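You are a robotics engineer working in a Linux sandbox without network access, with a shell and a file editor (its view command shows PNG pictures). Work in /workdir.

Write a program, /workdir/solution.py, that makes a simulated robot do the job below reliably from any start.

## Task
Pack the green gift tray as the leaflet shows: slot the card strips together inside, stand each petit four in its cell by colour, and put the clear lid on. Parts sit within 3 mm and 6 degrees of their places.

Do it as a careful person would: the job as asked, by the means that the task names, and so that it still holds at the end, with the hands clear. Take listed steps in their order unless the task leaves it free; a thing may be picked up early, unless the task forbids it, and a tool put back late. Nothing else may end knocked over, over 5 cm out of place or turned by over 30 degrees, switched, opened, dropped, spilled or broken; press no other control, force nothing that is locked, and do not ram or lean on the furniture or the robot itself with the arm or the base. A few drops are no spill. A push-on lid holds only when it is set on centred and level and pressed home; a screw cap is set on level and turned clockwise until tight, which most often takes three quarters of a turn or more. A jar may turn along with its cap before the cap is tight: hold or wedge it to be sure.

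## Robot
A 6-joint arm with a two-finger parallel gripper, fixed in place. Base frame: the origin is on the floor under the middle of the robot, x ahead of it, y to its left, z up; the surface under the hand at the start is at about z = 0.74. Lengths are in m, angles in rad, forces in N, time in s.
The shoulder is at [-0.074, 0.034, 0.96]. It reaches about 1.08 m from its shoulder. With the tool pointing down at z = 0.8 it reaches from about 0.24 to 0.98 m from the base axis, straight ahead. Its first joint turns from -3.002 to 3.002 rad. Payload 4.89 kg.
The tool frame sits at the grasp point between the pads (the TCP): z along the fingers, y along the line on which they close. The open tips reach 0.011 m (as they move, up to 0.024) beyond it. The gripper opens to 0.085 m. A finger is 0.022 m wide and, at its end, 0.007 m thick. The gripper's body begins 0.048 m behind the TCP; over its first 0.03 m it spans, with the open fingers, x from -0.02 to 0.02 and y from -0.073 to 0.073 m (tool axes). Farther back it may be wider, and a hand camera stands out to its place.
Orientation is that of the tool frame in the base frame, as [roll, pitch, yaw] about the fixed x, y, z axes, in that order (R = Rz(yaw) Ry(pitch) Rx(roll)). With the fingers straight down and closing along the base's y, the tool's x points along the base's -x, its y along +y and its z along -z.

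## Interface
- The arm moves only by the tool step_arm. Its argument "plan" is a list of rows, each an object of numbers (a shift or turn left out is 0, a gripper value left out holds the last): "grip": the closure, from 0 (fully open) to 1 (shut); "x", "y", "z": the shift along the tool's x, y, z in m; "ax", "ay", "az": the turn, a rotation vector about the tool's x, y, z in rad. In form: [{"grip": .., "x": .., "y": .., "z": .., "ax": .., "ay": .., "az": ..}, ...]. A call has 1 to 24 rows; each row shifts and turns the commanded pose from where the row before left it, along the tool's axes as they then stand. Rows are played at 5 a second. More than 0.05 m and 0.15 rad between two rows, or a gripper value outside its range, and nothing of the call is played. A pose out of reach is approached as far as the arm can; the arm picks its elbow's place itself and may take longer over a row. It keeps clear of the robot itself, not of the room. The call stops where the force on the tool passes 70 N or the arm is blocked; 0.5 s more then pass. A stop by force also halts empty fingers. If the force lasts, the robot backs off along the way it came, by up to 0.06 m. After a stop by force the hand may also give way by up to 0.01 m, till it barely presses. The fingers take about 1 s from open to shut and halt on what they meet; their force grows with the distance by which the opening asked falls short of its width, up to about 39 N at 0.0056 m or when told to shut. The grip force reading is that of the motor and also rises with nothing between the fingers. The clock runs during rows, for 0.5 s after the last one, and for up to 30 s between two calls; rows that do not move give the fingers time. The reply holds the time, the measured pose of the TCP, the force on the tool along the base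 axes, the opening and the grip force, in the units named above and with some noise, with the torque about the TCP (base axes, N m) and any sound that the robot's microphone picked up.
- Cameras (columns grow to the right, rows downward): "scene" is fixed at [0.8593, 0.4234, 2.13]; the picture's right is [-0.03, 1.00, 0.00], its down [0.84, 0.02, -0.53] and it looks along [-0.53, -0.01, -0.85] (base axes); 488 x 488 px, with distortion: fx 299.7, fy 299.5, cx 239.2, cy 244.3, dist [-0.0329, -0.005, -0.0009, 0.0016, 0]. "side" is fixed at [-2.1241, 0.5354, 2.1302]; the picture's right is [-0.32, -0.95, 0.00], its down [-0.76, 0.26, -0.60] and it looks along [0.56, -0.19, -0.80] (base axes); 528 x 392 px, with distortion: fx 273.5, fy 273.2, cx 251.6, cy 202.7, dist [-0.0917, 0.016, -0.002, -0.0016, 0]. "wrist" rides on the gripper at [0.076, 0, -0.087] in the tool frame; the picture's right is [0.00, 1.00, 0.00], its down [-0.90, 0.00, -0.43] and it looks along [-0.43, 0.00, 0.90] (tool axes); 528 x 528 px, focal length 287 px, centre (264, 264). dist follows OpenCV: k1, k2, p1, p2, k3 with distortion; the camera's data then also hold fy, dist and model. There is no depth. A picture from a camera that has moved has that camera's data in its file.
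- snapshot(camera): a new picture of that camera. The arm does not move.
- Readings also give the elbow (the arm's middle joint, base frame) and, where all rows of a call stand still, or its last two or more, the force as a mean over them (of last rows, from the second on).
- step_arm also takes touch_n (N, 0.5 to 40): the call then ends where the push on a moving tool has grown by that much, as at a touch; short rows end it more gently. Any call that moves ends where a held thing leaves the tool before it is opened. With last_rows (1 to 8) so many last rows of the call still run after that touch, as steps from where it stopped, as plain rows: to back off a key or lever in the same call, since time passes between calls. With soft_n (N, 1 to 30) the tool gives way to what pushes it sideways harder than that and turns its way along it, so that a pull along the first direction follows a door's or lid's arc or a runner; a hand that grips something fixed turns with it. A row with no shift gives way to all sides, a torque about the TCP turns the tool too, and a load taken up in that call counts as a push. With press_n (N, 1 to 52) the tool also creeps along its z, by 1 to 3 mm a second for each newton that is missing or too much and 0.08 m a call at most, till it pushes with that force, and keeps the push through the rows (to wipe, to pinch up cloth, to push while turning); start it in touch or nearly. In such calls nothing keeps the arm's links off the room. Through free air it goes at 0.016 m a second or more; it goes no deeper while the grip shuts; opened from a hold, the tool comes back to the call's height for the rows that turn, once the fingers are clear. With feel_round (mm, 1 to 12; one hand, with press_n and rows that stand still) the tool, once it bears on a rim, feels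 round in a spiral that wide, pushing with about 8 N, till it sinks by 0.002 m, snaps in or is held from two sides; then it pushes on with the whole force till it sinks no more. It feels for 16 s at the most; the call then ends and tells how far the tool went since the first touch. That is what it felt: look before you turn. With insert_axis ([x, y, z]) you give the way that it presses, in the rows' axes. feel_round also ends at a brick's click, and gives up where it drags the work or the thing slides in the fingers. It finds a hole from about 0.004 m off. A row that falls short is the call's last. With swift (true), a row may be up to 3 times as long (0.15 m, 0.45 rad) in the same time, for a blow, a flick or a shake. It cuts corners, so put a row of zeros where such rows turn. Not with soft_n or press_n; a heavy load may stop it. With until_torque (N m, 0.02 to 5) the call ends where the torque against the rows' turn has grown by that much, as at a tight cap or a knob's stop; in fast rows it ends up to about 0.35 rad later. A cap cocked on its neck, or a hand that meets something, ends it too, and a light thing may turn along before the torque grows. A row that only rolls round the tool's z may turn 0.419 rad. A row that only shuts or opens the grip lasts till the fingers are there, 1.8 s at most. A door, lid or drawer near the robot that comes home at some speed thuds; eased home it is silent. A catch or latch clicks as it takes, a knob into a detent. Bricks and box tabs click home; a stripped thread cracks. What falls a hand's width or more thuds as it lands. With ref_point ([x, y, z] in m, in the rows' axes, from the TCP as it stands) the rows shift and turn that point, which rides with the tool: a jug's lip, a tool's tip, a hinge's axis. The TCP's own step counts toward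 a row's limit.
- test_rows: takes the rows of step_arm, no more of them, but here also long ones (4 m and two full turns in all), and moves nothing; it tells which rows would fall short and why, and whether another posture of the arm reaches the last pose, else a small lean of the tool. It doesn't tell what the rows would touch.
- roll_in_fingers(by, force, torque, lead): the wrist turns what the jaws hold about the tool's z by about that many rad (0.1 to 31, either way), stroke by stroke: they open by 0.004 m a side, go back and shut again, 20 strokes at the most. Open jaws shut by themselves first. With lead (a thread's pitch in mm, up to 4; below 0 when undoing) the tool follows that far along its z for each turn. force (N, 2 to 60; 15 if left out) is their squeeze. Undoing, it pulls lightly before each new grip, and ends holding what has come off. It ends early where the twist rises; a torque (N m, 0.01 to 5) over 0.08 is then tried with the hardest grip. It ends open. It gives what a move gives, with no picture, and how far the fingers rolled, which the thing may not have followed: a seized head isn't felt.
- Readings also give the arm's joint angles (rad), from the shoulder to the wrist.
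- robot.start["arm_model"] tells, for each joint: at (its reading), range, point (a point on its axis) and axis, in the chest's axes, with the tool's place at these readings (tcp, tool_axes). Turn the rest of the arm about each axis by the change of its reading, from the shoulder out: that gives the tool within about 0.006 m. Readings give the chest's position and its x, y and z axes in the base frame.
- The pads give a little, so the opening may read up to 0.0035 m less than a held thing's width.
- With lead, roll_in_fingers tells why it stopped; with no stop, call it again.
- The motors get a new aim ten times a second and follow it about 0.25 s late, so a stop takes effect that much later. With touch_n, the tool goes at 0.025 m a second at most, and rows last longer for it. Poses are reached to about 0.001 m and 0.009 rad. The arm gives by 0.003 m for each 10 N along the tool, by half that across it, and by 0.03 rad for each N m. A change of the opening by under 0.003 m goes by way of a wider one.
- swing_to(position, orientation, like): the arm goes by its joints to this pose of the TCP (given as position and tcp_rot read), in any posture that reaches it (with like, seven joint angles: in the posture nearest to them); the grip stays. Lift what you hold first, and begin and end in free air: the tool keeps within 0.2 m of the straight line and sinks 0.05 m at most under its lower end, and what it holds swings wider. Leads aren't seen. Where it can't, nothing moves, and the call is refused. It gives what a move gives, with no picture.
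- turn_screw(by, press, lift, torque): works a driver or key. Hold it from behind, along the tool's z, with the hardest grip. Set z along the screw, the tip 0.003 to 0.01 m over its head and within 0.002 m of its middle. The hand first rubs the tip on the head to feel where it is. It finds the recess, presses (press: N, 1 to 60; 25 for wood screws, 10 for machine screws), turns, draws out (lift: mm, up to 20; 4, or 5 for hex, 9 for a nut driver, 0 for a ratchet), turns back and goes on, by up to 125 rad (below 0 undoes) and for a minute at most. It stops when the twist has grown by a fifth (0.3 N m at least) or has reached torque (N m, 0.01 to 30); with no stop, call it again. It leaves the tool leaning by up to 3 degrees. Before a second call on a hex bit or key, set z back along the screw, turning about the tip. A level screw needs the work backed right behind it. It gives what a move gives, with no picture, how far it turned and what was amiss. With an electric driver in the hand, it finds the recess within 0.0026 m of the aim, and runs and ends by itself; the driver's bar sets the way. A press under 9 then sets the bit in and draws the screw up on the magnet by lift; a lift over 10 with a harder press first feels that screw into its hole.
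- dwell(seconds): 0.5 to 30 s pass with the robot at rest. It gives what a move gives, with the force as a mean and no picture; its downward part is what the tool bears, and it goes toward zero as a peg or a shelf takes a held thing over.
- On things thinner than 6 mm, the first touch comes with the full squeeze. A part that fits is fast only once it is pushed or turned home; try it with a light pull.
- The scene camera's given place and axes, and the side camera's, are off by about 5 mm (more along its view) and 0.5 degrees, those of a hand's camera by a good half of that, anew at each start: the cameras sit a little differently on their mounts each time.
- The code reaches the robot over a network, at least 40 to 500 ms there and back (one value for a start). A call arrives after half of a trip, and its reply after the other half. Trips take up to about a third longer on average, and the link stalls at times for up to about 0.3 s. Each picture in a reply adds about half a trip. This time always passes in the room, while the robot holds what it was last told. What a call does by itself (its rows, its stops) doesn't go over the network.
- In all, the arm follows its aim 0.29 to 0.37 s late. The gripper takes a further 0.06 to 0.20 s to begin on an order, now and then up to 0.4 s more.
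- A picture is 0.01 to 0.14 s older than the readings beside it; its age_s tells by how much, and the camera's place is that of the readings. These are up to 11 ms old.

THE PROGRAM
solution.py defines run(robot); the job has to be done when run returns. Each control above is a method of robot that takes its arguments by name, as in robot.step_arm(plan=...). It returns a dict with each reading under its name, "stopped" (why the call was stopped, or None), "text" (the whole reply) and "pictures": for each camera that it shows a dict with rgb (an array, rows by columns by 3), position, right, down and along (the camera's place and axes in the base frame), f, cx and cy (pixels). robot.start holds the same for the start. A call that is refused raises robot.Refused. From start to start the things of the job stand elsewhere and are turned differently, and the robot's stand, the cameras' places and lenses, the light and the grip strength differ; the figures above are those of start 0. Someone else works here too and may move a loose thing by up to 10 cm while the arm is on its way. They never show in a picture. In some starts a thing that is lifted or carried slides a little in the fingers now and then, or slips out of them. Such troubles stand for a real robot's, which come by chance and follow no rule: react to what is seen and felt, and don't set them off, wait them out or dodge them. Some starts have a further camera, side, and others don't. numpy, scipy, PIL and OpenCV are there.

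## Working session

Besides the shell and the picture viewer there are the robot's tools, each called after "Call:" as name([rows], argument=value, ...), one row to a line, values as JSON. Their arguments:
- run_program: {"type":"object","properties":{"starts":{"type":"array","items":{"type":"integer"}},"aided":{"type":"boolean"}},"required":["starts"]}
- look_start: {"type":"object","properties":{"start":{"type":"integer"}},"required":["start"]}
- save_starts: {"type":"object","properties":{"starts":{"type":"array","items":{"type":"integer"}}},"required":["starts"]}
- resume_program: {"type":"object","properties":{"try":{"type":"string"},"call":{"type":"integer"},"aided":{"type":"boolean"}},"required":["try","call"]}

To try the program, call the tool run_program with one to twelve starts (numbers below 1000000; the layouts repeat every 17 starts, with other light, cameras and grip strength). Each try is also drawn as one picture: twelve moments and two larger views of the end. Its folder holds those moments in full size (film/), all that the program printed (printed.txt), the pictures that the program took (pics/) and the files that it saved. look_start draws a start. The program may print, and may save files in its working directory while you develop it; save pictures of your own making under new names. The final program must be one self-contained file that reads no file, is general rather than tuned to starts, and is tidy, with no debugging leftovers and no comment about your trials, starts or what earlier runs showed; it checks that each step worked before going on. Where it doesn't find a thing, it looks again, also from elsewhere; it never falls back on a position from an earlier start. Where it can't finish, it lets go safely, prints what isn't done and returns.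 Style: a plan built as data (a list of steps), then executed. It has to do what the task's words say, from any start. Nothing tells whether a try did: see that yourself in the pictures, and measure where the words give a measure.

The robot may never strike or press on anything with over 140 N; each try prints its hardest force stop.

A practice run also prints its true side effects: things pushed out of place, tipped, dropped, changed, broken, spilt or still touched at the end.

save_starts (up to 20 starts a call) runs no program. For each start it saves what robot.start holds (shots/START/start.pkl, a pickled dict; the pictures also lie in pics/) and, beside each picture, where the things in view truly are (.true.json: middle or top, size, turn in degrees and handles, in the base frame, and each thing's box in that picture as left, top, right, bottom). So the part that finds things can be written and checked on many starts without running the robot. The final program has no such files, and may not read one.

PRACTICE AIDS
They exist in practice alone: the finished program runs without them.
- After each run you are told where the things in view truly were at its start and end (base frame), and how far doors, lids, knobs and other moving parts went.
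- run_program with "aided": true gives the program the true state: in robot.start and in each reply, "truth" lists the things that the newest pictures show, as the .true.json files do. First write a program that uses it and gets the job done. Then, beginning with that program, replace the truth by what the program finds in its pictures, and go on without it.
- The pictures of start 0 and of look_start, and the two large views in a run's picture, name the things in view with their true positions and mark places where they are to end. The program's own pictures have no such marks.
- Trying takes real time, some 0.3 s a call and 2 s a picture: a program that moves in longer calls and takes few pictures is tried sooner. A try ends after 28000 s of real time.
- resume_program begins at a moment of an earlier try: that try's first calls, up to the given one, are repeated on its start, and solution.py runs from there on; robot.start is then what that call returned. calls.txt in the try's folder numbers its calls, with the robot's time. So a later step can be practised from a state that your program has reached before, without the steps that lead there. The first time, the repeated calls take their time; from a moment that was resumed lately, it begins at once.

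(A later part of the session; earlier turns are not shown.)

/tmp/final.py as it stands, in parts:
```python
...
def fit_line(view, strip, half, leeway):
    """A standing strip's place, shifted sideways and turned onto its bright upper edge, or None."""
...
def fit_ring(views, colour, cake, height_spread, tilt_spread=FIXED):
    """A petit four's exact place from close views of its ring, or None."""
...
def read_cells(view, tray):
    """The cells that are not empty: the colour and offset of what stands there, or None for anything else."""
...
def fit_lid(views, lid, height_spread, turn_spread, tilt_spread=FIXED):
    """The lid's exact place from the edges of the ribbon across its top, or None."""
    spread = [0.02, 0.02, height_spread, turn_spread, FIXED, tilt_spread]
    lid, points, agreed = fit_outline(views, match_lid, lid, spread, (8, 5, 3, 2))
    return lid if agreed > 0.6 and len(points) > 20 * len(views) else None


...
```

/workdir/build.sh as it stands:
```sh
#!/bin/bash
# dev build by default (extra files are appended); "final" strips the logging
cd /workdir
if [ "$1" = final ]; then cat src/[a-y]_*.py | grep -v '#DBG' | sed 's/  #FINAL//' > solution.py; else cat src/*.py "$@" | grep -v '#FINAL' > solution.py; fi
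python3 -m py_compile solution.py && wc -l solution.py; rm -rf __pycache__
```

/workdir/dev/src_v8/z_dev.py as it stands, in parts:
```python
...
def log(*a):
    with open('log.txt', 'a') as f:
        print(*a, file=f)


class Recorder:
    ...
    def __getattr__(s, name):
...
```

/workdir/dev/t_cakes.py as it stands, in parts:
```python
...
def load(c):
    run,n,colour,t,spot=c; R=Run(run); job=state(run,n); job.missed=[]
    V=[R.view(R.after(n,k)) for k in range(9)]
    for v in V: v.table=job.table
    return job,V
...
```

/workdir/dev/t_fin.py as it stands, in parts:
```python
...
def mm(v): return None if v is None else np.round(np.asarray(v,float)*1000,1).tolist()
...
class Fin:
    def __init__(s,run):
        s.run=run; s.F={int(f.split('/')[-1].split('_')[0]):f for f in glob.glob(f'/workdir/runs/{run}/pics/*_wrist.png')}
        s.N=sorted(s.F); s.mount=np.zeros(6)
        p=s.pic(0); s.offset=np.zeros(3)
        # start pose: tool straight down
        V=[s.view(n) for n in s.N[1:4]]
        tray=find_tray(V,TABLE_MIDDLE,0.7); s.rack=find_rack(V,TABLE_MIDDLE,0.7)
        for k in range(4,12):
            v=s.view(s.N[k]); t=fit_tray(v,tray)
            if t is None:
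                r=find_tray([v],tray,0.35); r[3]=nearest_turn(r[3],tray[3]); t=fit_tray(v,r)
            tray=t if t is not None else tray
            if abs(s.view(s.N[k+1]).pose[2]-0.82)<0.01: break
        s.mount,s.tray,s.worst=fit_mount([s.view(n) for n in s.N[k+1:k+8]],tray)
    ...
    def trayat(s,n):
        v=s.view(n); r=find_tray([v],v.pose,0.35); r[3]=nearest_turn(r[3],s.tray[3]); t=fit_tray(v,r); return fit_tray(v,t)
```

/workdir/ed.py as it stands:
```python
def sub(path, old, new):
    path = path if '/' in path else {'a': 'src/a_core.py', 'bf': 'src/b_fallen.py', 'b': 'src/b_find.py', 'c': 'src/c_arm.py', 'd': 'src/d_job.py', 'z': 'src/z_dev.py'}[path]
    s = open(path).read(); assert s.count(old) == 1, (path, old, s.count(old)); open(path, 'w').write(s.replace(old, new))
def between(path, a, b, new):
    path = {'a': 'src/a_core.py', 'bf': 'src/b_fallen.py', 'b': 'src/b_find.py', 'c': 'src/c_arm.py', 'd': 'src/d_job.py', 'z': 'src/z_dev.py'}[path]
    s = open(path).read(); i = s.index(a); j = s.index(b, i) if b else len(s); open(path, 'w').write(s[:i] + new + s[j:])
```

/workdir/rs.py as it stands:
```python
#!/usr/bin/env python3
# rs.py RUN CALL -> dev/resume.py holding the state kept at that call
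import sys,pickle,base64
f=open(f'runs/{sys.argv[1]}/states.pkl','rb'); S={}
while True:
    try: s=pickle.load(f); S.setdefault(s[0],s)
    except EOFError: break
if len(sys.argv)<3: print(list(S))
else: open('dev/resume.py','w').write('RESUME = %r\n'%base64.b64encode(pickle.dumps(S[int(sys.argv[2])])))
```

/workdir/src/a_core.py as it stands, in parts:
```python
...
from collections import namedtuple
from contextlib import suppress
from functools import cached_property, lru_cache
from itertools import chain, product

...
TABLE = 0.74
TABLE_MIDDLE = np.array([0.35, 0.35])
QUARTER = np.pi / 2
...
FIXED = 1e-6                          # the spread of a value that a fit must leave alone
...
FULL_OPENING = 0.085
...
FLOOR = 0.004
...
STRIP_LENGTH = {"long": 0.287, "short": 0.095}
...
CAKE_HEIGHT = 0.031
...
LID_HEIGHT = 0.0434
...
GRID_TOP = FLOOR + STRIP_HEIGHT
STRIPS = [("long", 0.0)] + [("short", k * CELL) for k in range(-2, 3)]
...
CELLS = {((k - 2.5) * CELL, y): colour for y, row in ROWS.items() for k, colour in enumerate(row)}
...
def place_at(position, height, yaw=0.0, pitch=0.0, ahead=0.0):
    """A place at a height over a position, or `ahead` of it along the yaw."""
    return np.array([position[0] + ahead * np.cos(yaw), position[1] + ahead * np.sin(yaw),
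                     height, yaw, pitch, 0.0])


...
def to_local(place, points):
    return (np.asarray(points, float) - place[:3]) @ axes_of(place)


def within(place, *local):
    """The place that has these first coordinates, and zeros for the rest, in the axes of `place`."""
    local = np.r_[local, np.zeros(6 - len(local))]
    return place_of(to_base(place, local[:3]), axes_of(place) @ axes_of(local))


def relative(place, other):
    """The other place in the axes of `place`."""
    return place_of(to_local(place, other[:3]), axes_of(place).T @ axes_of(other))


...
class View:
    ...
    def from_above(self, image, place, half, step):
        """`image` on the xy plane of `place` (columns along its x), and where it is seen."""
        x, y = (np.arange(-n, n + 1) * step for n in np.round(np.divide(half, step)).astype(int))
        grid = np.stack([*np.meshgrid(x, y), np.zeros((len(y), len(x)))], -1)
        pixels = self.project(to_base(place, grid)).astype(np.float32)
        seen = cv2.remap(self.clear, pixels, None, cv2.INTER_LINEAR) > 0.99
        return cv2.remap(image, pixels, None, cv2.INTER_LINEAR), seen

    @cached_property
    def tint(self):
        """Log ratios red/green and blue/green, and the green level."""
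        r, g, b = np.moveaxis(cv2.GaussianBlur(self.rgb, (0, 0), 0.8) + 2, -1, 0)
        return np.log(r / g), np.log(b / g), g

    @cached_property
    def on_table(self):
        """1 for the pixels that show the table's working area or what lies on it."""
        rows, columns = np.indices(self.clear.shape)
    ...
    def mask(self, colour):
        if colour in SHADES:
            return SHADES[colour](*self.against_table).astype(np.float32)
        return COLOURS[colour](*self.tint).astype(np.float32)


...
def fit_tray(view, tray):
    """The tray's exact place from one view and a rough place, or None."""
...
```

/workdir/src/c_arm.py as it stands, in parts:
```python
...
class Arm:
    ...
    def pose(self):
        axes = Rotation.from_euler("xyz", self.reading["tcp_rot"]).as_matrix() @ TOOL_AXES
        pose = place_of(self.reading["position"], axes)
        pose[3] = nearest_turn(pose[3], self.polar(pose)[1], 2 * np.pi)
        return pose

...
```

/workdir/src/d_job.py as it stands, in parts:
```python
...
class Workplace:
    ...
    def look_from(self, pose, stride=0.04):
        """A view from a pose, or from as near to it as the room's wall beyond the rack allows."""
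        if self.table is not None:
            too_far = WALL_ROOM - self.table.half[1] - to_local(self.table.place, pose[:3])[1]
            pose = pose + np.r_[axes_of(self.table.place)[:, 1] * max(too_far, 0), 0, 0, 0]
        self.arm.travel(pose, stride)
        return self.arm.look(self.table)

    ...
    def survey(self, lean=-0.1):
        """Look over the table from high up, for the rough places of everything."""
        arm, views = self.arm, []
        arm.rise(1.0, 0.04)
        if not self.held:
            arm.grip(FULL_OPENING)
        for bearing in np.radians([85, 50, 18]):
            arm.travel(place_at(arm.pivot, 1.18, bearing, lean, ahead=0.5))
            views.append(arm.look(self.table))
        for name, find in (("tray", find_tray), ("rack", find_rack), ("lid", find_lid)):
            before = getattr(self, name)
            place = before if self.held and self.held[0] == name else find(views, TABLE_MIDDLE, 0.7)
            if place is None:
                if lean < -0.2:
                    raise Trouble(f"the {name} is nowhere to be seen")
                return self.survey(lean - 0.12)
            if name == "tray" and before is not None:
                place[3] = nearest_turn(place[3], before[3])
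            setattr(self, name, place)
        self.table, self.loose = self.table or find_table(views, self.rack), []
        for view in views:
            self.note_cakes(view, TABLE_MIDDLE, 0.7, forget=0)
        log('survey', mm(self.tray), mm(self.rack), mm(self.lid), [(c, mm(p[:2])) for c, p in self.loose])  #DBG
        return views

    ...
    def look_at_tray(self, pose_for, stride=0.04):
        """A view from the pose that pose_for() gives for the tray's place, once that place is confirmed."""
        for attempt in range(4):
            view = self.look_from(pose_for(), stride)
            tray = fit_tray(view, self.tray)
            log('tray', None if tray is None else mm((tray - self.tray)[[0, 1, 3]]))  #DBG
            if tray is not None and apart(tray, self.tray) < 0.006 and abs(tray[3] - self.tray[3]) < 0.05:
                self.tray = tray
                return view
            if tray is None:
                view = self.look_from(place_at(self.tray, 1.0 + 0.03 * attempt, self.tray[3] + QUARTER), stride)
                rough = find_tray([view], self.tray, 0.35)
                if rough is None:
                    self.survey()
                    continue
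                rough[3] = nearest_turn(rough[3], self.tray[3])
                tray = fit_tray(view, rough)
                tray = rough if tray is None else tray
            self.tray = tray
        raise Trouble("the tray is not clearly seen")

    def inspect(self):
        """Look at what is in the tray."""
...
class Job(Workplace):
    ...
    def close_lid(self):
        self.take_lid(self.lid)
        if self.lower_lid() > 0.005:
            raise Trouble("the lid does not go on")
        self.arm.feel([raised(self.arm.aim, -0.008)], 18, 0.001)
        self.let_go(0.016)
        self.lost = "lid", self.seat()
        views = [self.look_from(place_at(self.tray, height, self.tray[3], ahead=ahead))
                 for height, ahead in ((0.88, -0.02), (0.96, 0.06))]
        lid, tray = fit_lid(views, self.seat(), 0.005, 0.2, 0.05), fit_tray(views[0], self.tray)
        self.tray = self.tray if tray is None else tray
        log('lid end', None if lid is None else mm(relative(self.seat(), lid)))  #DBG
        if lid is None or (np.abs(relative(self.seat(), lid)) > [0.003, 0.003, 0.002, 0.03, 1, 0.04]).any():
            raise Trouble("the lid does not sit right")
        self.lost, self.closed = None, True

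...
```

View /workdir/v/a.png

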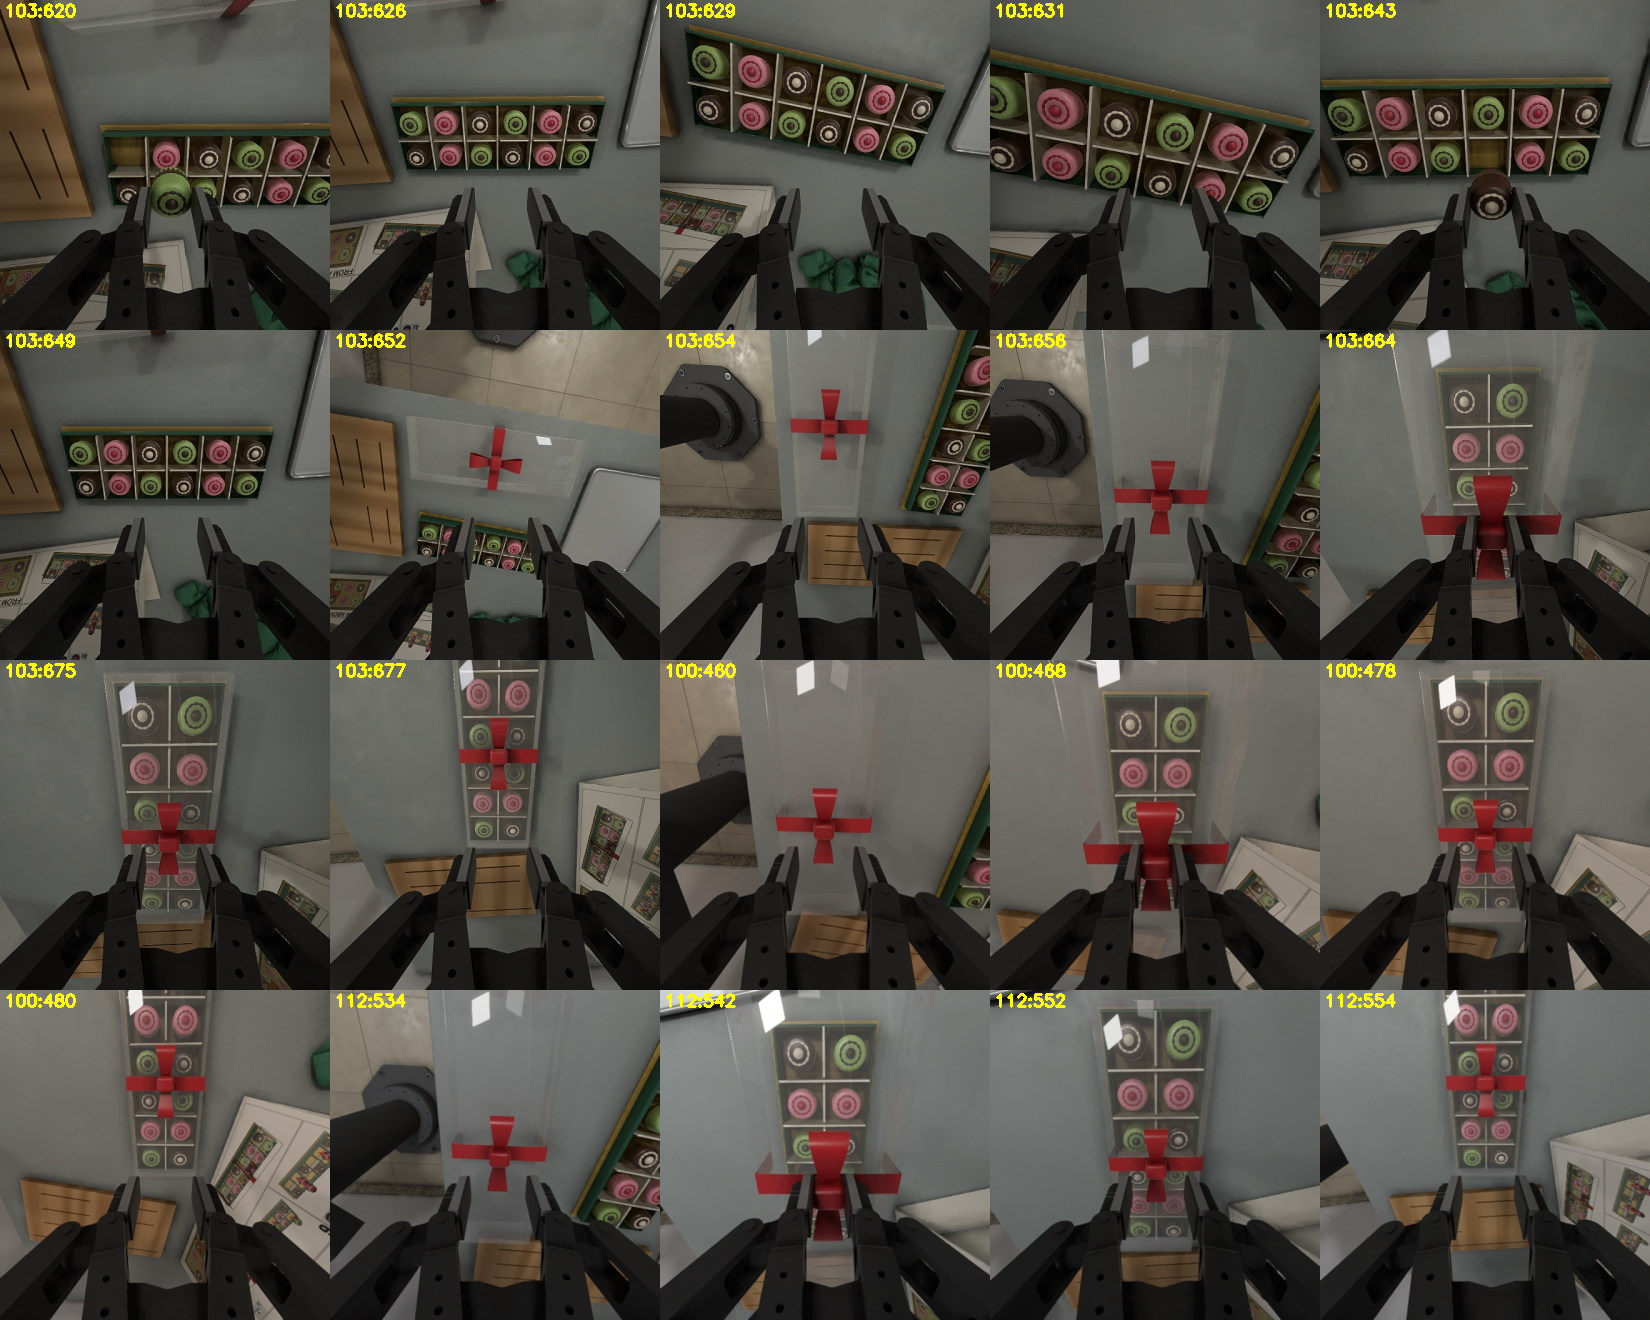

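```bash
cd /workdir && python3 - <<'E'
from ed import *
sub('a', "from contextlib import suppress\n", "from contextlib import suppress\nfrom copy import copy\n")
sub('a', """    @cached_property
    def tint(self):""", '''    def through_lid(self):
        """This view with more contrast against the clear lid's haze, and only as far down as the ribbon."""
        view = copy(self)
        view.rgb = 3 * self.rgb
        view.clear = self.clear * (1 - cv2.dilate(self.mask("red"), np.ones((5, 5), np.uint8)))
        view.clear[int(0.6 * len(view.clear)):] = 0
        return view

    @cached_property
    def tint(self):''')
sub('d', """        for attempt in range(4):
            view = self.look_from(pose_for(), stride)
            tray = fit_tray(view, self.tray)
""", """        with_lid = self.held and self.held[0] == "lid"
        for attempt in range(4):
            view = self.look_from(pose_for(), stride)
            tray = fit_tray(view.through_lid() if with_lid else view, self.tray)
""")
sub('d', """            if tray is None:
                view = self.look_from(place_at(self.tray, 1.0 + 0.03""", """            if tray is None and with_lid:
                break
            if tray is None:
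                view = self.look_from(place_at(self.tray, 1.0 + 0.03""")
sub('d', "fit_tray(views[0], self.tray)", "fit_tray(views[0].through_lid(), self.tray)")
sub('d', """            before = getattr(self, name)
            place = before if self.held and self.held[0] == name else find(views, TABLE_MIDDLE, 0.7)
""", """            before, place = getattr(self, name), find(views, TABLE_MIDDLE, 0.7)
""")
E
cat > dev/x_lid.py <<'E'
def PRELUDE(job):
    rec = job.arm.robot
    plain = Recorder.__getattr__(rec, 'step_arm')
    S = {'left': None, 'rows': [6, 13, 18, 24], 'was': False}
    def step_arm(plan, **o):
        moving = any(abs(r.get(k, 0)) > 1e-5 for r in plan for k in 'xyz')
        import inspect
        closing = any(f.function == 'close_lid' for f in inspect.stack())
        held = bool(job.held) and job.held[0] == 'lid' and closing
        if not held: S['left'] = None
        elif not S['was'] and S['rows']: S['left'] = S['rows'].pop(0)
        S['was'] = held
        if S['left'] is not None and moving:
            if S['left'] < len(plan):
                k, S['left'] = S['left'], None
                rows = [dict(r) for r in plan[:k + 3]]
                rows[k]['grip'] = float(1 - (job.arm.opening + 0.012) / FULL_OPENING)
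                log('CHAOS drop', job.held[0], 'row', k, 'of', len(plan))
                r = plain(plan=rows, **o)
                if r['position'][2] < 0.85:
                    plain(plan=[{'z': -0.02}, {'z': -0.02}])
                r = plain(plan=[{'grip': 1.0}, {'z': 0.0}, {'z': 0.0}])
                r['stopped'] = 'stopped: the held thing left the tool'
                return r
            S['left'] -= len(plan)
        return plain(plan=plan, **o)
    rec.step_arm = step_arm
E
./rs.py 046_start37 379 && ./build.sh dev/resume.py dev/x_lid.py; grep -A30 "==== put the lid" runs/046_start37/log.txt | grep -E "^  #" | cut -c1-70
```

```text
2011 solution.py
  #380 t694.1 n3  [420.8, 419.5, 930.8] [3.14, 0.004, -2.314] F [-0.4,
  #381 t696.2 n7  [315.1, 318.4, 1001.2] [3.138, 0.004, -2.252] F [0.5
  #382 pic
  #383 t700.5 n16  [356.6, 271.9, 958.8] [3.14, -0.007, 2.309] F [-0.6
  #384 pic
  #385 t702.4 n5  [309.0, 324.3, 879.5] [3.14, -0.005, 2.3] F [-0.5, -
  #386 pic
  #387 t703.9 n3  [308.9, 324.2, 879.7] [-3.14, -0.002, 2.3] F [-0.5, 
  #388 t705.5 n4  [316.7, 317.9, 837.4] [-3.138, -0.002, 2.318] F [-0.
  #389 t707.8 n8 {'touch_n': 2.5} [317.9, 318.9, 809.7] [-3.138, -0.00
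  #390 t709.5 n3  [317.9, 318.9, 809.7] [-3.138, -0.002, 2.318] F [0.0
  #391 t711.6 n7  [316.7, 317.5, 829.4] [-3.138, -0.002, 2.318] F [-0.
  #392 t713.4 n5  [318.1, 318.0, 878.9] [3.14, -0.002, 2.318] F [-0.9,
  #393 t715.5 n7  [401.4, 438.0, 889.3] [3.14, -0.002, 2.401] F [0.0, 
  #394 pic
  #395 t717.4 n5  [429.0, 426.7, 859.4] [-3.037, -0.005, 2.402] F [-0.
  #396 t720.8 n13 {'touch_n': 6} [428.6, 426.4, 835.1] [-3.037, -0.005
  #397 t721.9 n2 {'touch_n': 6} [426.6, 424.2, 834.7] [-3.037, -0.005,
  #398 t723.8 n6 {'touch_n': 6} [420.6, 418.6, 829.1] [3.141, -0.005, 
  #399 t726.6 n11 {'touch_n': 6} [421.4, 417.8, 813.7] [-3.14, -0.002,
  #400 t729.1 n9 {'touch_n': 18} [421.4, 418.1, 813.7] [-3.14, 0.0, 2.
```

Call:
resume_program(try="046_start37", call=379, aided=true)

```text
start 37: the program ran to its end; ended at 1125 s after 246 calls; force stops 0; side effects: none; picture: runs/051_start37/film.png
truly, at the start (base frame, m): green gift tray middle [0.417, 0.418, 0.752], turned -43.0 degrees; long card strip middle [0.675, 0.165, 0.759], turned 57.0 degrees; short card strip middle [0.532, 0.174, 0.759], turned 57.0 degrees; short card strip middle [0.566, 0.152, 0.759], turned 57.0 degrees; short card strip middle [0.599, 0.131, 0.759], turned 57.0 degrees; short card strip middle [0.609, 0.292, 0.759], turned 57.0 degrees; short card strip middle [0.642, 0.27, 0.759], turned 57.0 degrees; brown chocolate petit four middle [0.081, 0.576, 0.761], turned -45.0 degrees; pink raspberry petit four middle [0.073, 0.491, 0.757], turned 73.0 degrees; green pistachio petit four middle [0.123, 0.446, 0.757], turned -60.0 degrees; brown chocolate petit four middle [0.068, 0.701, 0.757], turned 101.0 degrees; pink raspberry petit four middle [0.166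, 0.576, 0.761], turned -45.0 degrees; green pistachio petit four middle [0.18, 0.509, 0.761], turned 167.0 degrees; green pistachio petit four middle [0.251, 0.576, 0.761], turned -45.0 degrees; pink raspberry petit four middle [0.209, 0.619, 0.761], turned -45.0 degrees; brown chocolate petit four middle [0.166, 0.661, 0.761], turned -45.0 degrees
truly, at the end (base frame, m): green gift tray middle [0.423, 0.42, 0.752], turned -43.0 degrees; long card strip middle [0.423, 0.42, 0.757], turned -43.0 degrees; short card strip middle [0.353, 0.486, 0.757], turned 47.0 degrees; short card strip middle [0.388, 0.453, 0.757], turned 47.0 degrees; short card strip middle [0.458, 0.388, 0.757], turned 47.0 degrees; short card strip middle [0.493, 0.355, 0.757], turned 47.0 degrees; brown chocolate petit four middle [0.423, 0.455, 0.761], turned 92.0 degrees; pink raspberry petit four middle [0.387, 0.488, 0.761], turned 122.0 degrees; green pistachio petit four middle [0.351, 0.519, 0.761], turned -92.0 degrees; brown chocolate petit four middle [0.318, 0.484, 0.761], turned 62.0 degrees; pink raspberry petit four middle [0.492, 0.388, 0.761], turned -79.0 degrees; green pistachio petit four middle [0.457, 0.421, 0.761], turned 138.0 degrees; green pistachio petit four middle [0.389, 0.419, 0.761], turned -68.0 degrees; pink raspberry petit four middle [0.353, 0.452, 0.761], turned -75.0 degrees; brown chocolate petit four middle [0.527, 0.356, 0.761], turned -81.0 degrees; green pistachio petit four middle [0.494, 0.321, 0.761], turned 128.0 degrees
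```

```bash
cd /workdir; awk '/^  #[0-9]+ /{split($1,a,"#"); n=a[2]} /^====|^TROUBLE|^CHAOS|^take|^lid|^set_down|^CRASH/{print n,$0}' runs/051_start37/log.txt | cut -c1-150; grep -B3 "^lid in hand" runs/051_start37/log.txt | grep fit_tray
```

```text
380 ==== put the lid on
387 lid [317.0, 317.0, 783.4, -837.8, 0.0, 0.0] [317.5, 317.7, 783.4, -825.6, 0.0, 0.0]
390 take lid [317.5, 317.7, 809.7, -825.6, 0.0, 0.0] 0.038 left 0.0
391 CHAOS drop lid row 6 of 7
394 TROUBLE stopped: the held thing left the tool
394 ==== tidy
401 lid [320.1, 317.5, 783.4, -837.8, 0.0, 0.0] [318.2, 317.5, 783.2, -824.8, 0.0, 2.0]
404 take lid [318.2, 317.5, 809.4, -824.8, 0.0, 2.0] 0.038 left 0.0
410 set_down -0.6
416 ==== put the lid on
423 lid [317.5, 317.7, 783.4, -837.8, 0.0, 0.0] [318.0, 317.6, 783.4, -825.0, 0.0, 0.0]
426 take lid [318.0, 317.6, 809.7, -825.0, 0.0, 0.0] 0.038 left 0.0
429 CHAOS drop lid row 1 of 7
431 TROUBLE stopped: the held thing left the tool
431 ==== tidy
438 lid [335.6, 337.6, 783.4, -785.4, 0.0, 0.0] [334.4, 338.6, 785.0, -785.4, 0.0, 37.5]
441 take lid [333.7, 337.9, 811.3, -785.4, 0.0, 37.5] 0.038 left 0.0
447 set_down -0.5
453 ==== put the lid on
460 lid [318.0, 317.6, 783.4, -837.8, 0.0, 0.0] [318.8, 318.2, 783.4, -829.5, 0.0, 0.0]
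463 take lid [318.8, 318.2, 809.7, -829.5, 0.0, 0.0] 0.038 left 0.0
466 CHAOS drop lid row 6 of 7
468 TROUBLE stopped: the held thing left the tool
468 ==== tidy
475 lid [374.4, 429.5, 783.4, -837.8, 0.0, 0.0] [374.0, 425.8, 806.1, -811.3, -0.0, 223.2]
478 take lid [369.7, 421.8, 831.7, -811.3, -0.0, 223.2] 0.038 left 0.0
484 set_down 10.9
490 ==== stand a brown petit four at (-24, 24) mm
502 take brown [426.7, 457.7, 788.1, -739.7, 0.0, 0.0] 0.04 left 0.0
512 ==== stand a pink petit four at (-72, 24) mm
524 take pink [391.5, 492.6, 788.1, -745.2, 0.0, 0.0] 0.04 left 0.0
534 ==== stand a brown petit four at (-24, 24) mm
546 take brown [428.5, 458.8, 788.1, -747.3, 0.0, 0.0] 0.04 left 0.0
556 ==== put the lid on
563 lid [318.8, 321.2, 783.4, -837.8, 0.0, 0.0] [318.2, 321.1, 783.4, -837.9, 0.0, 0.0]
566 take lid [318.2, 321.1, 809.7, -837.9, 0.0, 0.0] 0.038 left 0.0
571 lid in hand [0.5, -0.1, -0.0, -0.0, 0.0, 0.0]
572 CHAOS drop lid row 0 of 13
574 TROUBLE stopped: the held thing left the tool
574 ==== tidy
581 lid [435.5, 431.2, 783.4, -733.0, 0.0, 0.0] [430.9, 427.0, 796.7, -748.4, 0.0, -191.9]
584 take lid [434.3, 430.6, 822.5, -748.4, 0.0, -191.9] 0.038 left 0.0
590 set_down -0.0
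596 ==== put the lid on
603 lid [318.2, 321.1, 783.4, -837.8, 0.0, 0.0] [317.7, 321.1, 783.4, -834.9, 0.0, -0.0]
606 take lid [317.7, 321.1, 809.7, -834.9, 0.0, -0.0] 0.038 left 0.0
611 lid in hand [0.1, -0.0, -0.3, 0.0, 0.0, -0.0]
616 lid short_of -0.0
623 lid end [-0.8, 0.3, -0.1, -0.7, 0.0, -3.5]
fit_tray 0.69 24 74
fit_tray 0.68 24 72
```

```bash
cd /workdir && cp -r src dev/src_v9 && ./build.sh final && awk 'length>120{print FILENAME": "FNR": "length}' solution.py; grep -nE "log\(|mm\(|open\(|globals|DBG|FINAL" solution.py | grep -v "np.log"; md5sum solution.py; tail -32 solution.py
```

```text
1884 solution.py
38e42292ce934b3cd9358189559f53b1  solution.py


def open_steps(plan, job):
    return [step for step in plan if not step.is_done(job, *step.arguments)]


def carry_out(plan, job):
    """Keep doing the least tried open step of the earliest open stage, tidying up after any trouble."""
    tries, troubled = dict.fromkeys(plan, 0), False
    for _ in range(MOST_ROUNDS):
        tries = {step: 0 if step.is_done(job, *step.arguments) else tries[step] for step in plan}
        step = min(open_steps(plan, job), key=lambda step: (step.stage, tries[step]), default=None)
        if step is None or tries[step] >= MOST_TRIES or job.arm.knocks >= MOST_KNOCKS:
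            return
        try:
            if troubled:
                job.tidy()
                troubled = False
            else:
                tries[step] += 1
                step.do(job, *step.arguments)
        except job.failures as trouble:
            tries[step] += troubled
            troubled = True


def run(robot):
    job, plan = Job(robot), make_plan()
    carry_out(plan, job)
    job.leave()
    if open_steps(plan, job):
        print("Not done:", "; ".join(step.what for step in open_steps(plan, job)))
```

Call:
run_program(starts=[121,119,122,123,124])

```text
start 121: the program ran to its end; ended at 905 s after 422 calls; force stops 0; side effects: none; picture: runs/052_start121/film.png
truly, at the start (base frame, m): green gift tray middle [0.544, 0.58, 0.752], turned -63.0 degrees; long card strip middle [0.752, 0.293, 0.759], turned 53.0 degrees; short card strip middle [0.61, 0.312, 0.759], turned 53.0 degrees; short card strip middle [0.642, 0.288, 0.759], turned 53.0 degrees; short card strip middle [0.674, 0.264, 0.759], turned 53.0 degrees; short card strip middle [0.694, 0.424, 0.759], turned 53.0 degrees; short card strip middle [0.726, 0.4, 0.759], turned 53.0 degrees; brown chocolate petit four middle [0.033, 0.747, 0.757], turned -119.0 degrees; pink raspberry petit four middle [0.136, 0.651, 0.757], turned -118.0 degrees; green pistachio petit four middle [0.237, 0.633, 0.761], turned -45.0 degrees; brown chocolate petit four middle [0.194, 0.76, 0.761], turned -45.0 degrees; pink raspberry petit four middle [0.237, 0.718, 0.761], turned -45.0 degrees; green pistachio petit four middle [0.279, 0.675, 0.761], turned -45.0 degrees; green pistachio petit four middle [0.322, 0.718, 0.761], turned -45.0 degrees; pink raspberry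 petit four middle [0.279, 0.76, 0.761], turned -45.0 degrees; brown chocolate petit four middle [0.121, 0.946, 0.757], turned -17.0 degrees
truly, at the end (base frame, m): green gift tray middle [0.551, 0.583, 0.752], turned -64.0 degrees; long card strip middle [0.551, 0.584, 0.757], turned -64.0 degrees; short card strip middle [0.508, 0.669, 0.757], turned 27.0 degrees; short card strip middle [0.529, 0.626, 0.757], turned 27.0 degrees; short card strip middle [0.572, 0.541, 0.757], turned 26.0 degrees; short card strip middle [0.593, 0.497, 0.757], turned 26.0 degrees; brown chocolate petit four middle [0.562, 0.615, 0.761], turned 175.0 degrees; pink raspberry petit four middle [0.54, 0.659, 0.761], turned -167.0 degrees; green pistachio petit four middle [0.519, 0.702, 0.761], turned -93.0 degrees; brown chocolate petit four middle [0.626, 0.487, 0.761], turned -100.0 degrees; pink raspberry petit four middle [0.605, 0.53, 0.761], turned -95.0 degrees; green pistachio petit four middle [0.583, 0.574, 0.761], turned -89.0 degrees; green pistachio petit four middle [0.519, 0.594, 0.761], turned -87.0 degrees; pink raspberry petit four middle [0.497, 0.638, 0.761], turned -92.0 degrees; brown chocolate petit four middle [0.541, 0.552, 0.761], turned -79.0 degrees; green pistachio petit four middle [0.582, 0.466, 0.761], turned 86.0 degrees

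start 119: the program ran to its end; ended at 723 s after 408 calls; force stops 0; side effects: none; picture: runs/052_start119/film.png
truly, at the start (base frame, m): green gift tray middle [0.364, 0.574, 0.752], turned -58.0 degrees; long card strip middle [0.556, 0.255, 0.759], turned 36.0 degrees; short card strip middle [0.425, 0.314, 0.759], turned 36.0 degrees; short card strip middle [0.449, 0.282, 0.759], turned 36.0 degrees; short card strip middle [0.473, 0.25, 0.759], turned 36.0 degrees; short card strip middle [0.538, 0.397, 0.759], turned 36.0 degrees; short card strip middle [0.562, 0.365, 0.759], turned 36.0 degrees; brown chocolate petit four middle [-0.067, 0.815, 0.757], turned -46.0 degrees; pink raspberry petit four middle [0.017, 0.597, 0.757], turned -35.0 degrees; brown chocolate petit four middle [-0.008, 0.872, 0.757], turned -34.0 degrees; pink raspberry petit four middle [0.095, 0.718, 0.761], turned -45.0 degrees; green pistachio petit four middle [0.154, 0.669, 0.761], turned -82.0 degrees; green pistachio petit four middle [0.18, 0.718, 0.761], turned -45.0 degrees; pink raspberry petit four middle [0.138, 0.76, 0.761], turned -45.0 degrees; brown chocolate petit four middle [0.095, 0.803, 0.761], turned -45.0 degrees; green pistachio petit four middle [0.235, 0.767, 0.761], turned -78.0 degrees
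truly, at the end (base frame, m): green gift tray middle [0.372, 0.577, 0.752], turned -58.0 degrees; long card strip middle [0.372, 0.576, 0.757], turned -58.0 degrees; short card strip middle [0.346, 0.618, 0.757], turned 32.0 degrees; short card strip middle [0.322, 0.658, 0.757], turned 32.0 degrees; short card strip middle [0.397, 0.535, 0.757], turned 32.0 degrees; short card strip middle [0.422, 0.495, 0.757], turned 31.0 degrees; brown chocolate petit four middle [0.455, 0.486, 0.761], turned -112.0 degrees; pink raspberry petit four middle [0.355, 0.651, 0.761], turned -100.0 degrees; green pistachio petit four middle [0.33, 0.69, 0.761], turned 37.0 degrees; brown chocolate petit four middle [0.363, 0.542, 0.761], turned -99.0 degrees; pink raspberry petit four middle [0.43, 0.528, 0.761], turned -104.0 degrees; green pistachio petit four middle [0.405, 0.569, 0.761], turned -134.0 degrees; green pistachio petit four middle [0.338, 0.583, 0.761], turned -95.0 degrees; pink raspberry petit four middle [0.314, 0.625, 0.761], turned -101.0 degrees; brown chocolate petit four middle [0.38, 0.609, 0.761], turned -103.0 degrees; green pistachio petit four middle [0.414, 0.461, 0.761], turned -124.0 degrees

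start 122: the program ran to its end; ended at 745 s after 407 calls; force stops 0; side effects: none; picture: runs/052_start122/film.png
truly, at the start (base frame, m): green gift tray middle [0.417, 0.418, 0.752], turned -43.0 degrees; long card strip middle [0.675, 0.165, 0.759], turned 57.0 degrees; short card strip middle [0.532, 0.174, 0.759], turned 57.0 degrees; short card strip middle [0.566, 0.152, 0.759], turned 57.0 degrees; short card strip middle [0.599, 0.131, 0.759], turned 57.0 degrees; short card strip middle [0.609, 0.292, 0.759], turned 57.0 degrees; short card strip middle [0.642, 0.27, 0.759], turned 57.0 degrees; brown chocolate petit four middle [0.081, 0.576, 0.761], turned -45.0 degrees; pink raspberry petit four middle [0.073, 0.491, 0.757], turned 73.0 degrees; green pistachio petit four middle [0.123, 0.446, 0.757], turned -60.0 degrees; brown chocolate petit four middle [0.068, 0.701, 0.757], turned 101.0 degrees; pink raspberry petit four middle [0.166, 0.576, 0.761], turned -45.0 degrees; green pistachio petit four middle [0.18, 0.509, 0.761], turned 167.0 degrees; green pistachio petit four middle [0.251, 0.576, 0.761], turned -45.0 degrees; pink raspberry petit four middle [0.209, 0.619, 0.761], turned -45.0 degrees; brown chocolate petit four middle [0.166, 0.661, 0.761], turned -45.0 degrees
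truly, at the end (base frame, m): green gift tray middle [0.424, 0.419, 0.752], turned -42.0 degrees; long card strip middle [0.424, 0.418, 0.757], turned -42.0 degrees; short card strip middle [0.353, 0.483, 0.757], turned 48.0 degrees; short card strip middle [0.389, 0.451, 0.757], turned 48.0 degrees; short card strip middle [0.424, 0.419, 0.757], turned 48.0 degrees; short card strip middle [0.459, 0.386, 0.757], turned 48.0 degrees; short card strip middle [0.494, 0.354, 0.757], turned 47.0 degrees; brown chocolate petit four middle [0.422, 0.454, 0.761], turned -88.0 degrees; pink raspberry petit four middle [0.387, 0.486, 0.761], turned 33.0 degrees; green pistachio petit four middle [0.351, 0.517, 0.761], turned -92.0 degrees; brown chocolate petit four middle [0.319, 0.481, 0.761], turned 63.0 degrees; pink raspberry petit four middle [0.493, 0.388, 0.761], turned -77.0 degrees; green pistachio petit four middle [0.458, 0.42, 0.761], turned 138.0 degrees; green pistachio petit four middle [0.39, 0.417, 0.761], turned -68.0 degrees; pink raspberry petit four middle [0.355, 0.45, 0.761], turned -74.0 degrees; brown chocolate petit four middle [0.529, 0.356, 0.761], turned -80.0 degrees

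start 123: the program ran to its end; ended at 744 s after 408 calls; force stops 0; side effects: none; picture: runs/052_start123/film.png
truly, at the start (base frame, m): green gift tray middle [0.373, 0.581, 0.752], turned -44.0 degrees; long card strip middle [0.605, 0.294, 0.759], turned 50.0 degrees; short card strip middle [0.465, 0.321, 0.759], turned 50.0 degrees; short card strip middle [0.495, 0.295, 0.759], turned 50.0 degrees; short card strip middle [0.526, 0.27, 0.759], turned 50.0 degrees; short card strip middle [0.555, 0.428, 0.759], turned 50.0 degrees; short card strip middle [0.585, 0.403, 0.759], turned 50.0 degrees; brown chocolate petit four middle [-0.1, 0.772, 0.757], turned 150.0 degrees; pink raspberry petit four middle [-0.007, 0.638, 0.757], turned 131.0 degrees; green pistachio petit four middle [0.075, 0.549, 0.757], turned 2.0 degrees; brown chocolate petit four middle [-0.035, 0.838, 0.757], turned -37.0 degrees; pink raspberry petit four middle [0.095, 0.718, 0.761], turned -45.0 degrees; green pistachio petit four middle [0.138, 0.675, 0.761], turned -45.0 degrees; green pistachio petit four middle [0.18, 0.718, 0.761], turned -45.0 degrees; pink raspberry petit four middle [0.138, 0.76, 0.761], turned -45.0 degrees; brown chocolate petit four middle [0.095, 0.803, 0.761], turned -45.0 degrees
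truly, at the end (base frame, m): green gift tray middle [0.377, 0.584, 0.752], turned -44.0 degrees; long card strip middle [0.378, 0.583, 0.757], turned -44.0 degrees; short card strip middle [0.308, 0.65, 0.757], turned 46.0 degrees; short card strip middle [0.343, 0.617, 0.757], turned 46.0 degrees; short card strip middle [0.413, 0.55, 0.757], turned 46.0 degrees; short card strip middle [0.447, 0.517, 0.757], turned 46.0 degrees; brown chocolate petit four middle [0.377, 0.618, 0.761], turned 90.0 degrees; pink raspberry petit four middle [0.342, 0.651, 0.761], turned 83.0 degrees; green pistachio petit four middle [0.307, 0.685, 0.761], turned -40.0 degrees; brown chocolate petit four middle [0.274, 0.65, 0.761], turned -88.0 degrees; pink raspberry petit four middle [0.445, 0.55, 0.761], turned -89.0 degrees; green pistachio petit four middle [0.411, 0.585, 0.761], turned -85.0 degrees; green pistachio petit four middle [0.344, 0.583, 0.761], turned -81.0 degrees; pink raspberry petit four middle [0.308, 0.616, 0.761], turned -86.0 degrees; brown chocolate petit four middle [0.48, 0.518, 0.761], turned -87.0 degrees; green pistachio petit four middle [0.448, 0.484, 0.761], turned -78.0 degrees

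start 124: the program ran to its end; ended at 898 s after 412 calls; force stops 0; side effects: none; picture: runs/052_start124/film.png
truly, at the start (base frame, m): green gift tray middle [0.394, 0.585, 0.752], turned 132.0 degrees; long card strip middle [0.559, 0.248, 0.759], turned 45.0 degrees; short card strip middle [0.422, 0.288, 0.759], turned 45.0 degrees; short card strip middle [0.45, 0.259, 0.759], turned 45.0 degrees; short card strip middle [0.478, 0.231, 0.759], turned 45.0 degrees; short card strip middle [0.521, 0.386, 0.759], turned 45.0 degrees; short card strip middle [0.549, 0.358, 0.759], turned 45.0 degrees; brown chocolate petit four middle [-0.088, 0.773, 0.757], turned -165.0 degrees; pink raspberry petit four middle [0.079, 0.55, 0.757], turned 6.0 degrees; green pistachio petit four middle [0.095, 0.633, 0.761], turned -45.0 degrees; brown chocolate petit four middle [0.007, 0.822, 0.757], turned -53.0 degrees; pink raspberry petit four middle [0.095, 0.718, 0.761], turned -45.0 degrees; green pistachio petit four middle [0.123, 0.676, 0.761], turned 148.0 degrees; green pistachio petit four middle [0.18, 0.718, 0.761], turned -45.0 degrees; pink raspberry petit four middle [0.138, 0.76, 0.761], turned -45.0 degrees; brown chocolate petit four middle [0.095, 0.803, 0.761], turned -45.0 degrees
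truly, at the end (base frame, m): green gift tray middle [0.4, 0.59, 0.752], turned 131.0 degrees; long card strip middle [0.4, 0.59, 0.757], turned -49.0 degrees; short card strip middle [0.337, 0.662, 0.757], turned 42.0 degrees; short card strip middle [0.368, 0.626, 0.757], turned 42.0 degrees; short card strip middle [0.4, 0.59, 0.757], turned 42.0 degrees; short card strip middle [0.432, 0.554, 0.757], turned 42.0 degrees; short card strip middle [0.463, 0.518, 0.757], turned 41.0 degrees; brown chocolate petit four middle [0.403, 0.624, 0.761], turned 137.0 degrees; pink raspberry petit four middle [0.466, 0.552, 0.761], turned -39.0 degrees; green pistachio petit four middle [0.338, 0.696, 0.761], turned -94.0 degrees; brown chocolate petit four middle [0.303, 0.664, 0.761], turned -105.0 degrees; pink raspberry petit four middle [0.333, 0.628, 0.761], turned -94.0 degrees; green pistachio petit four middle [0.434, 0.589, 0.761], turned 106.0 degrees; green pistachio petit four middle [0.366, 0.592, 0.761], turned -86.0 degrees; pink raspberry petit four middle [0.43, 0.521, 0.761], turned -93.0 degrees; brown chocolate petit four middle [0.498, 0.516, 0.761], turned -94.0 degrees
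```

```bash
cd /workdir && cat > dev/t_chk.py <<'E'
exec(open('/workdir/dev/t_fin.py').read())
ims=[]
for run in sys.argv[1:]:
    R=Fin(run)
    k=[m for m in R.N if abs(R.view(m).pose[2]-0.93)<0.005][-1]
    t=R.trayat(k); v=R.view(k,0.04); cells=read_cells(v,t)
    ok=all(cells.get(c) and cells[c][0]==CELLS[c] for c in CELLS)
    offs=np.array([cells[c][1] for c in CELLS if cells.get(c)])
    st=[]
    for kind,x in STRIPS:
        slot=within(t,x,0,GRID_TOP,0 if kind=='long' else QUARTER); s=fit_line(v,slot,STRIP_LENGTH[kind]/2,0.014)
        st.append(relative(slot,s)[[1,3]] if s is not None else [9,9])
    st=np.abs(st)
    V=[R.view(n,0.038) for n in R.N[-2:]]
    t2=fit_tray(V[0].through_lid(),t); t2=t if t2 is None else t2
    seat=place_at(t2,TABLE+FLOOR+LID_HEIGHT,t2[3]); lid=fit_lid(V,seat,0.005,0.2,0.05)
    after=[]
    for c in CELLS:
        w=V[0].through_lid(); f=fit_ring([w],CELLS[c],within(t2,*c,FLOOR+CAKE_HEIGHT),FIXED)
        if f is not None: after.append(np.hypot(*(to_local(t2,f[:3])[:2]-c)))
    print(run[4:],'colours',ok,'cake max %.1f mm'%(1000*np.hypot(*offs.T).max()),'strip %.1f mm %.1f deg'%(1000*st[:,0].max(),np.degrees(st[:,1].max())),'| under lid n=%d max %.1f'%(len(after),1000*max(after or [0])),'| lid',None if lid is None else mm(relative(seat,lid)), 'tray moved',mm(relative(t,t2)[[0,1,3]]))
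    ims+= [cv2.resize(cv2.imread(R.F[n]),(330,330),interpolation=cv2.INTER_AREA) for n in (k,R.N[-1])]
    cv2.putText(ims[-2],run[9:],(4,16),0,0.55,(0,255,255),2)
while len(ims)%4: ims.append(ims[0]*0)
cv2.imwrite('/workdir/v/a.png',np.vstack([np.hstack(ims[i:i+4]) for i in range(0,len(ims),4)]))
E
python3 dev/t_chk.py 052_start121 052_start119 052_start122 052_start123 052_start124 050_start100 050_start103 050_start112
python3 - <<'E'
exec(open('/workdir/dev/t_fin.py').read())
ims=[]
for run in '052_start121 052_start119 052_start122 052_start123 052_start124 050_start100 050_start103 050_start112 048_start12 040_start16 038_start14 038_start13 040_start8 040_start7 024_start6 024_start11 016_start9'.split():
    fs=sorted(glob.glob(f'/workdir/runs/{run}/pics/*_wrist.png')); 
    best=None
    for f in fs[1:30]:
        d=json.load(open(f.replace('.png','.json')))
        if 1.0<d['position'][2]<1.2 and best is None and f>fs[11]: best=f
    im=cv2.imread(best or fs[3]); im=cv2.resize(im,(400,400),interpolation=cv2.INTER_AREA); cv2.putText(im,run[9:],(4,16),0,0.55,(0,255,255),2); ims.append(im)
ims=ims[:16]
cv2.imwrite('/workdir/v/b.png',np.vstack([np.hstack(ims[i:i+4]) for i in range(0,16,4)]))
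E
ls start0 start0/pics shots | head -40
```

```text
start121 colours True cake max 1.6 mm strip 0.8 mm 0.8 deg | under lid n=7 max 1.5 | lid [-0.5, 0.0, 0.1, -0.4, 0.0, 0.6] tray moved [-0.2, 0.3, 1.8]
start119 colours True cake max 1.8 mm strip 1.0 mm 0.5 deg | under lid n=6 max 1.6 | lid [-0.0, 0.2, -0.4, 2.0, 0.0, 5.9] tray moved [-0.5, 0.1, -0.4]
start122 colours True cake max 1.5 mm strip 1.1 mm 0.7 deg | under lid n=6 max 1.0 | lid [0.8, -0.4, -0.2, -0.6, 0.0, -2.3] tray moved [0.1, -0.1, 1.5]
start123 colours True cake max 1.1 mm strip 0.4 mm 0.4 deg | under lid n=6 max 0.6 | lid [-0.1, -0.7, 0.2, -0.3, -0.0, 1.3] tray moved [-0.0, 0.2, -0.7]
start124 colours True cake max 1.2 mm strip 0.7 mm 0.3 deg | under lid n=6 max 1.3 | lid [-0.0, -0.7, -0.5, 3.3, -0.0, 1.7] tray moved [-0.8, 0.3, -1.5]
start100 colours True cake max 1.5 mm strip 1.0 mm 0.8 deg | under lid n=0 max 0.0 | lid [-0.6, 0.2, 1.1, -2.9, 0.0, -12.6] tray moved [0.0, 0.0, 0.0]
start103 colours True cake max 1.5 mm strip 0.6 mm 0.8 deg | under lid n=6 max 1.3 | lid [-0.2, -0.0, -0.0, 2.9, 0.0, 0.7] tray moved [-0.6, -1.4, -6.7]
start112 colours True cake max 2.0 mm strip 0.8 mm 0.5 deg | under lid n=6 max 2.0 | lid [0.0, -0.3, -0.3, -0.7, 0.0, -3.6] tray moved [0.1, 0.4, -0.9]
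shots:
0
1
10
11
12
13
14
15
16
2
3
4
5
6
7
8
9

start0:
pics

start0/pics:
000_scene.json
000_scene.png
000_side.json
000_side.png
000_wrist.json
000_wrist.png
```

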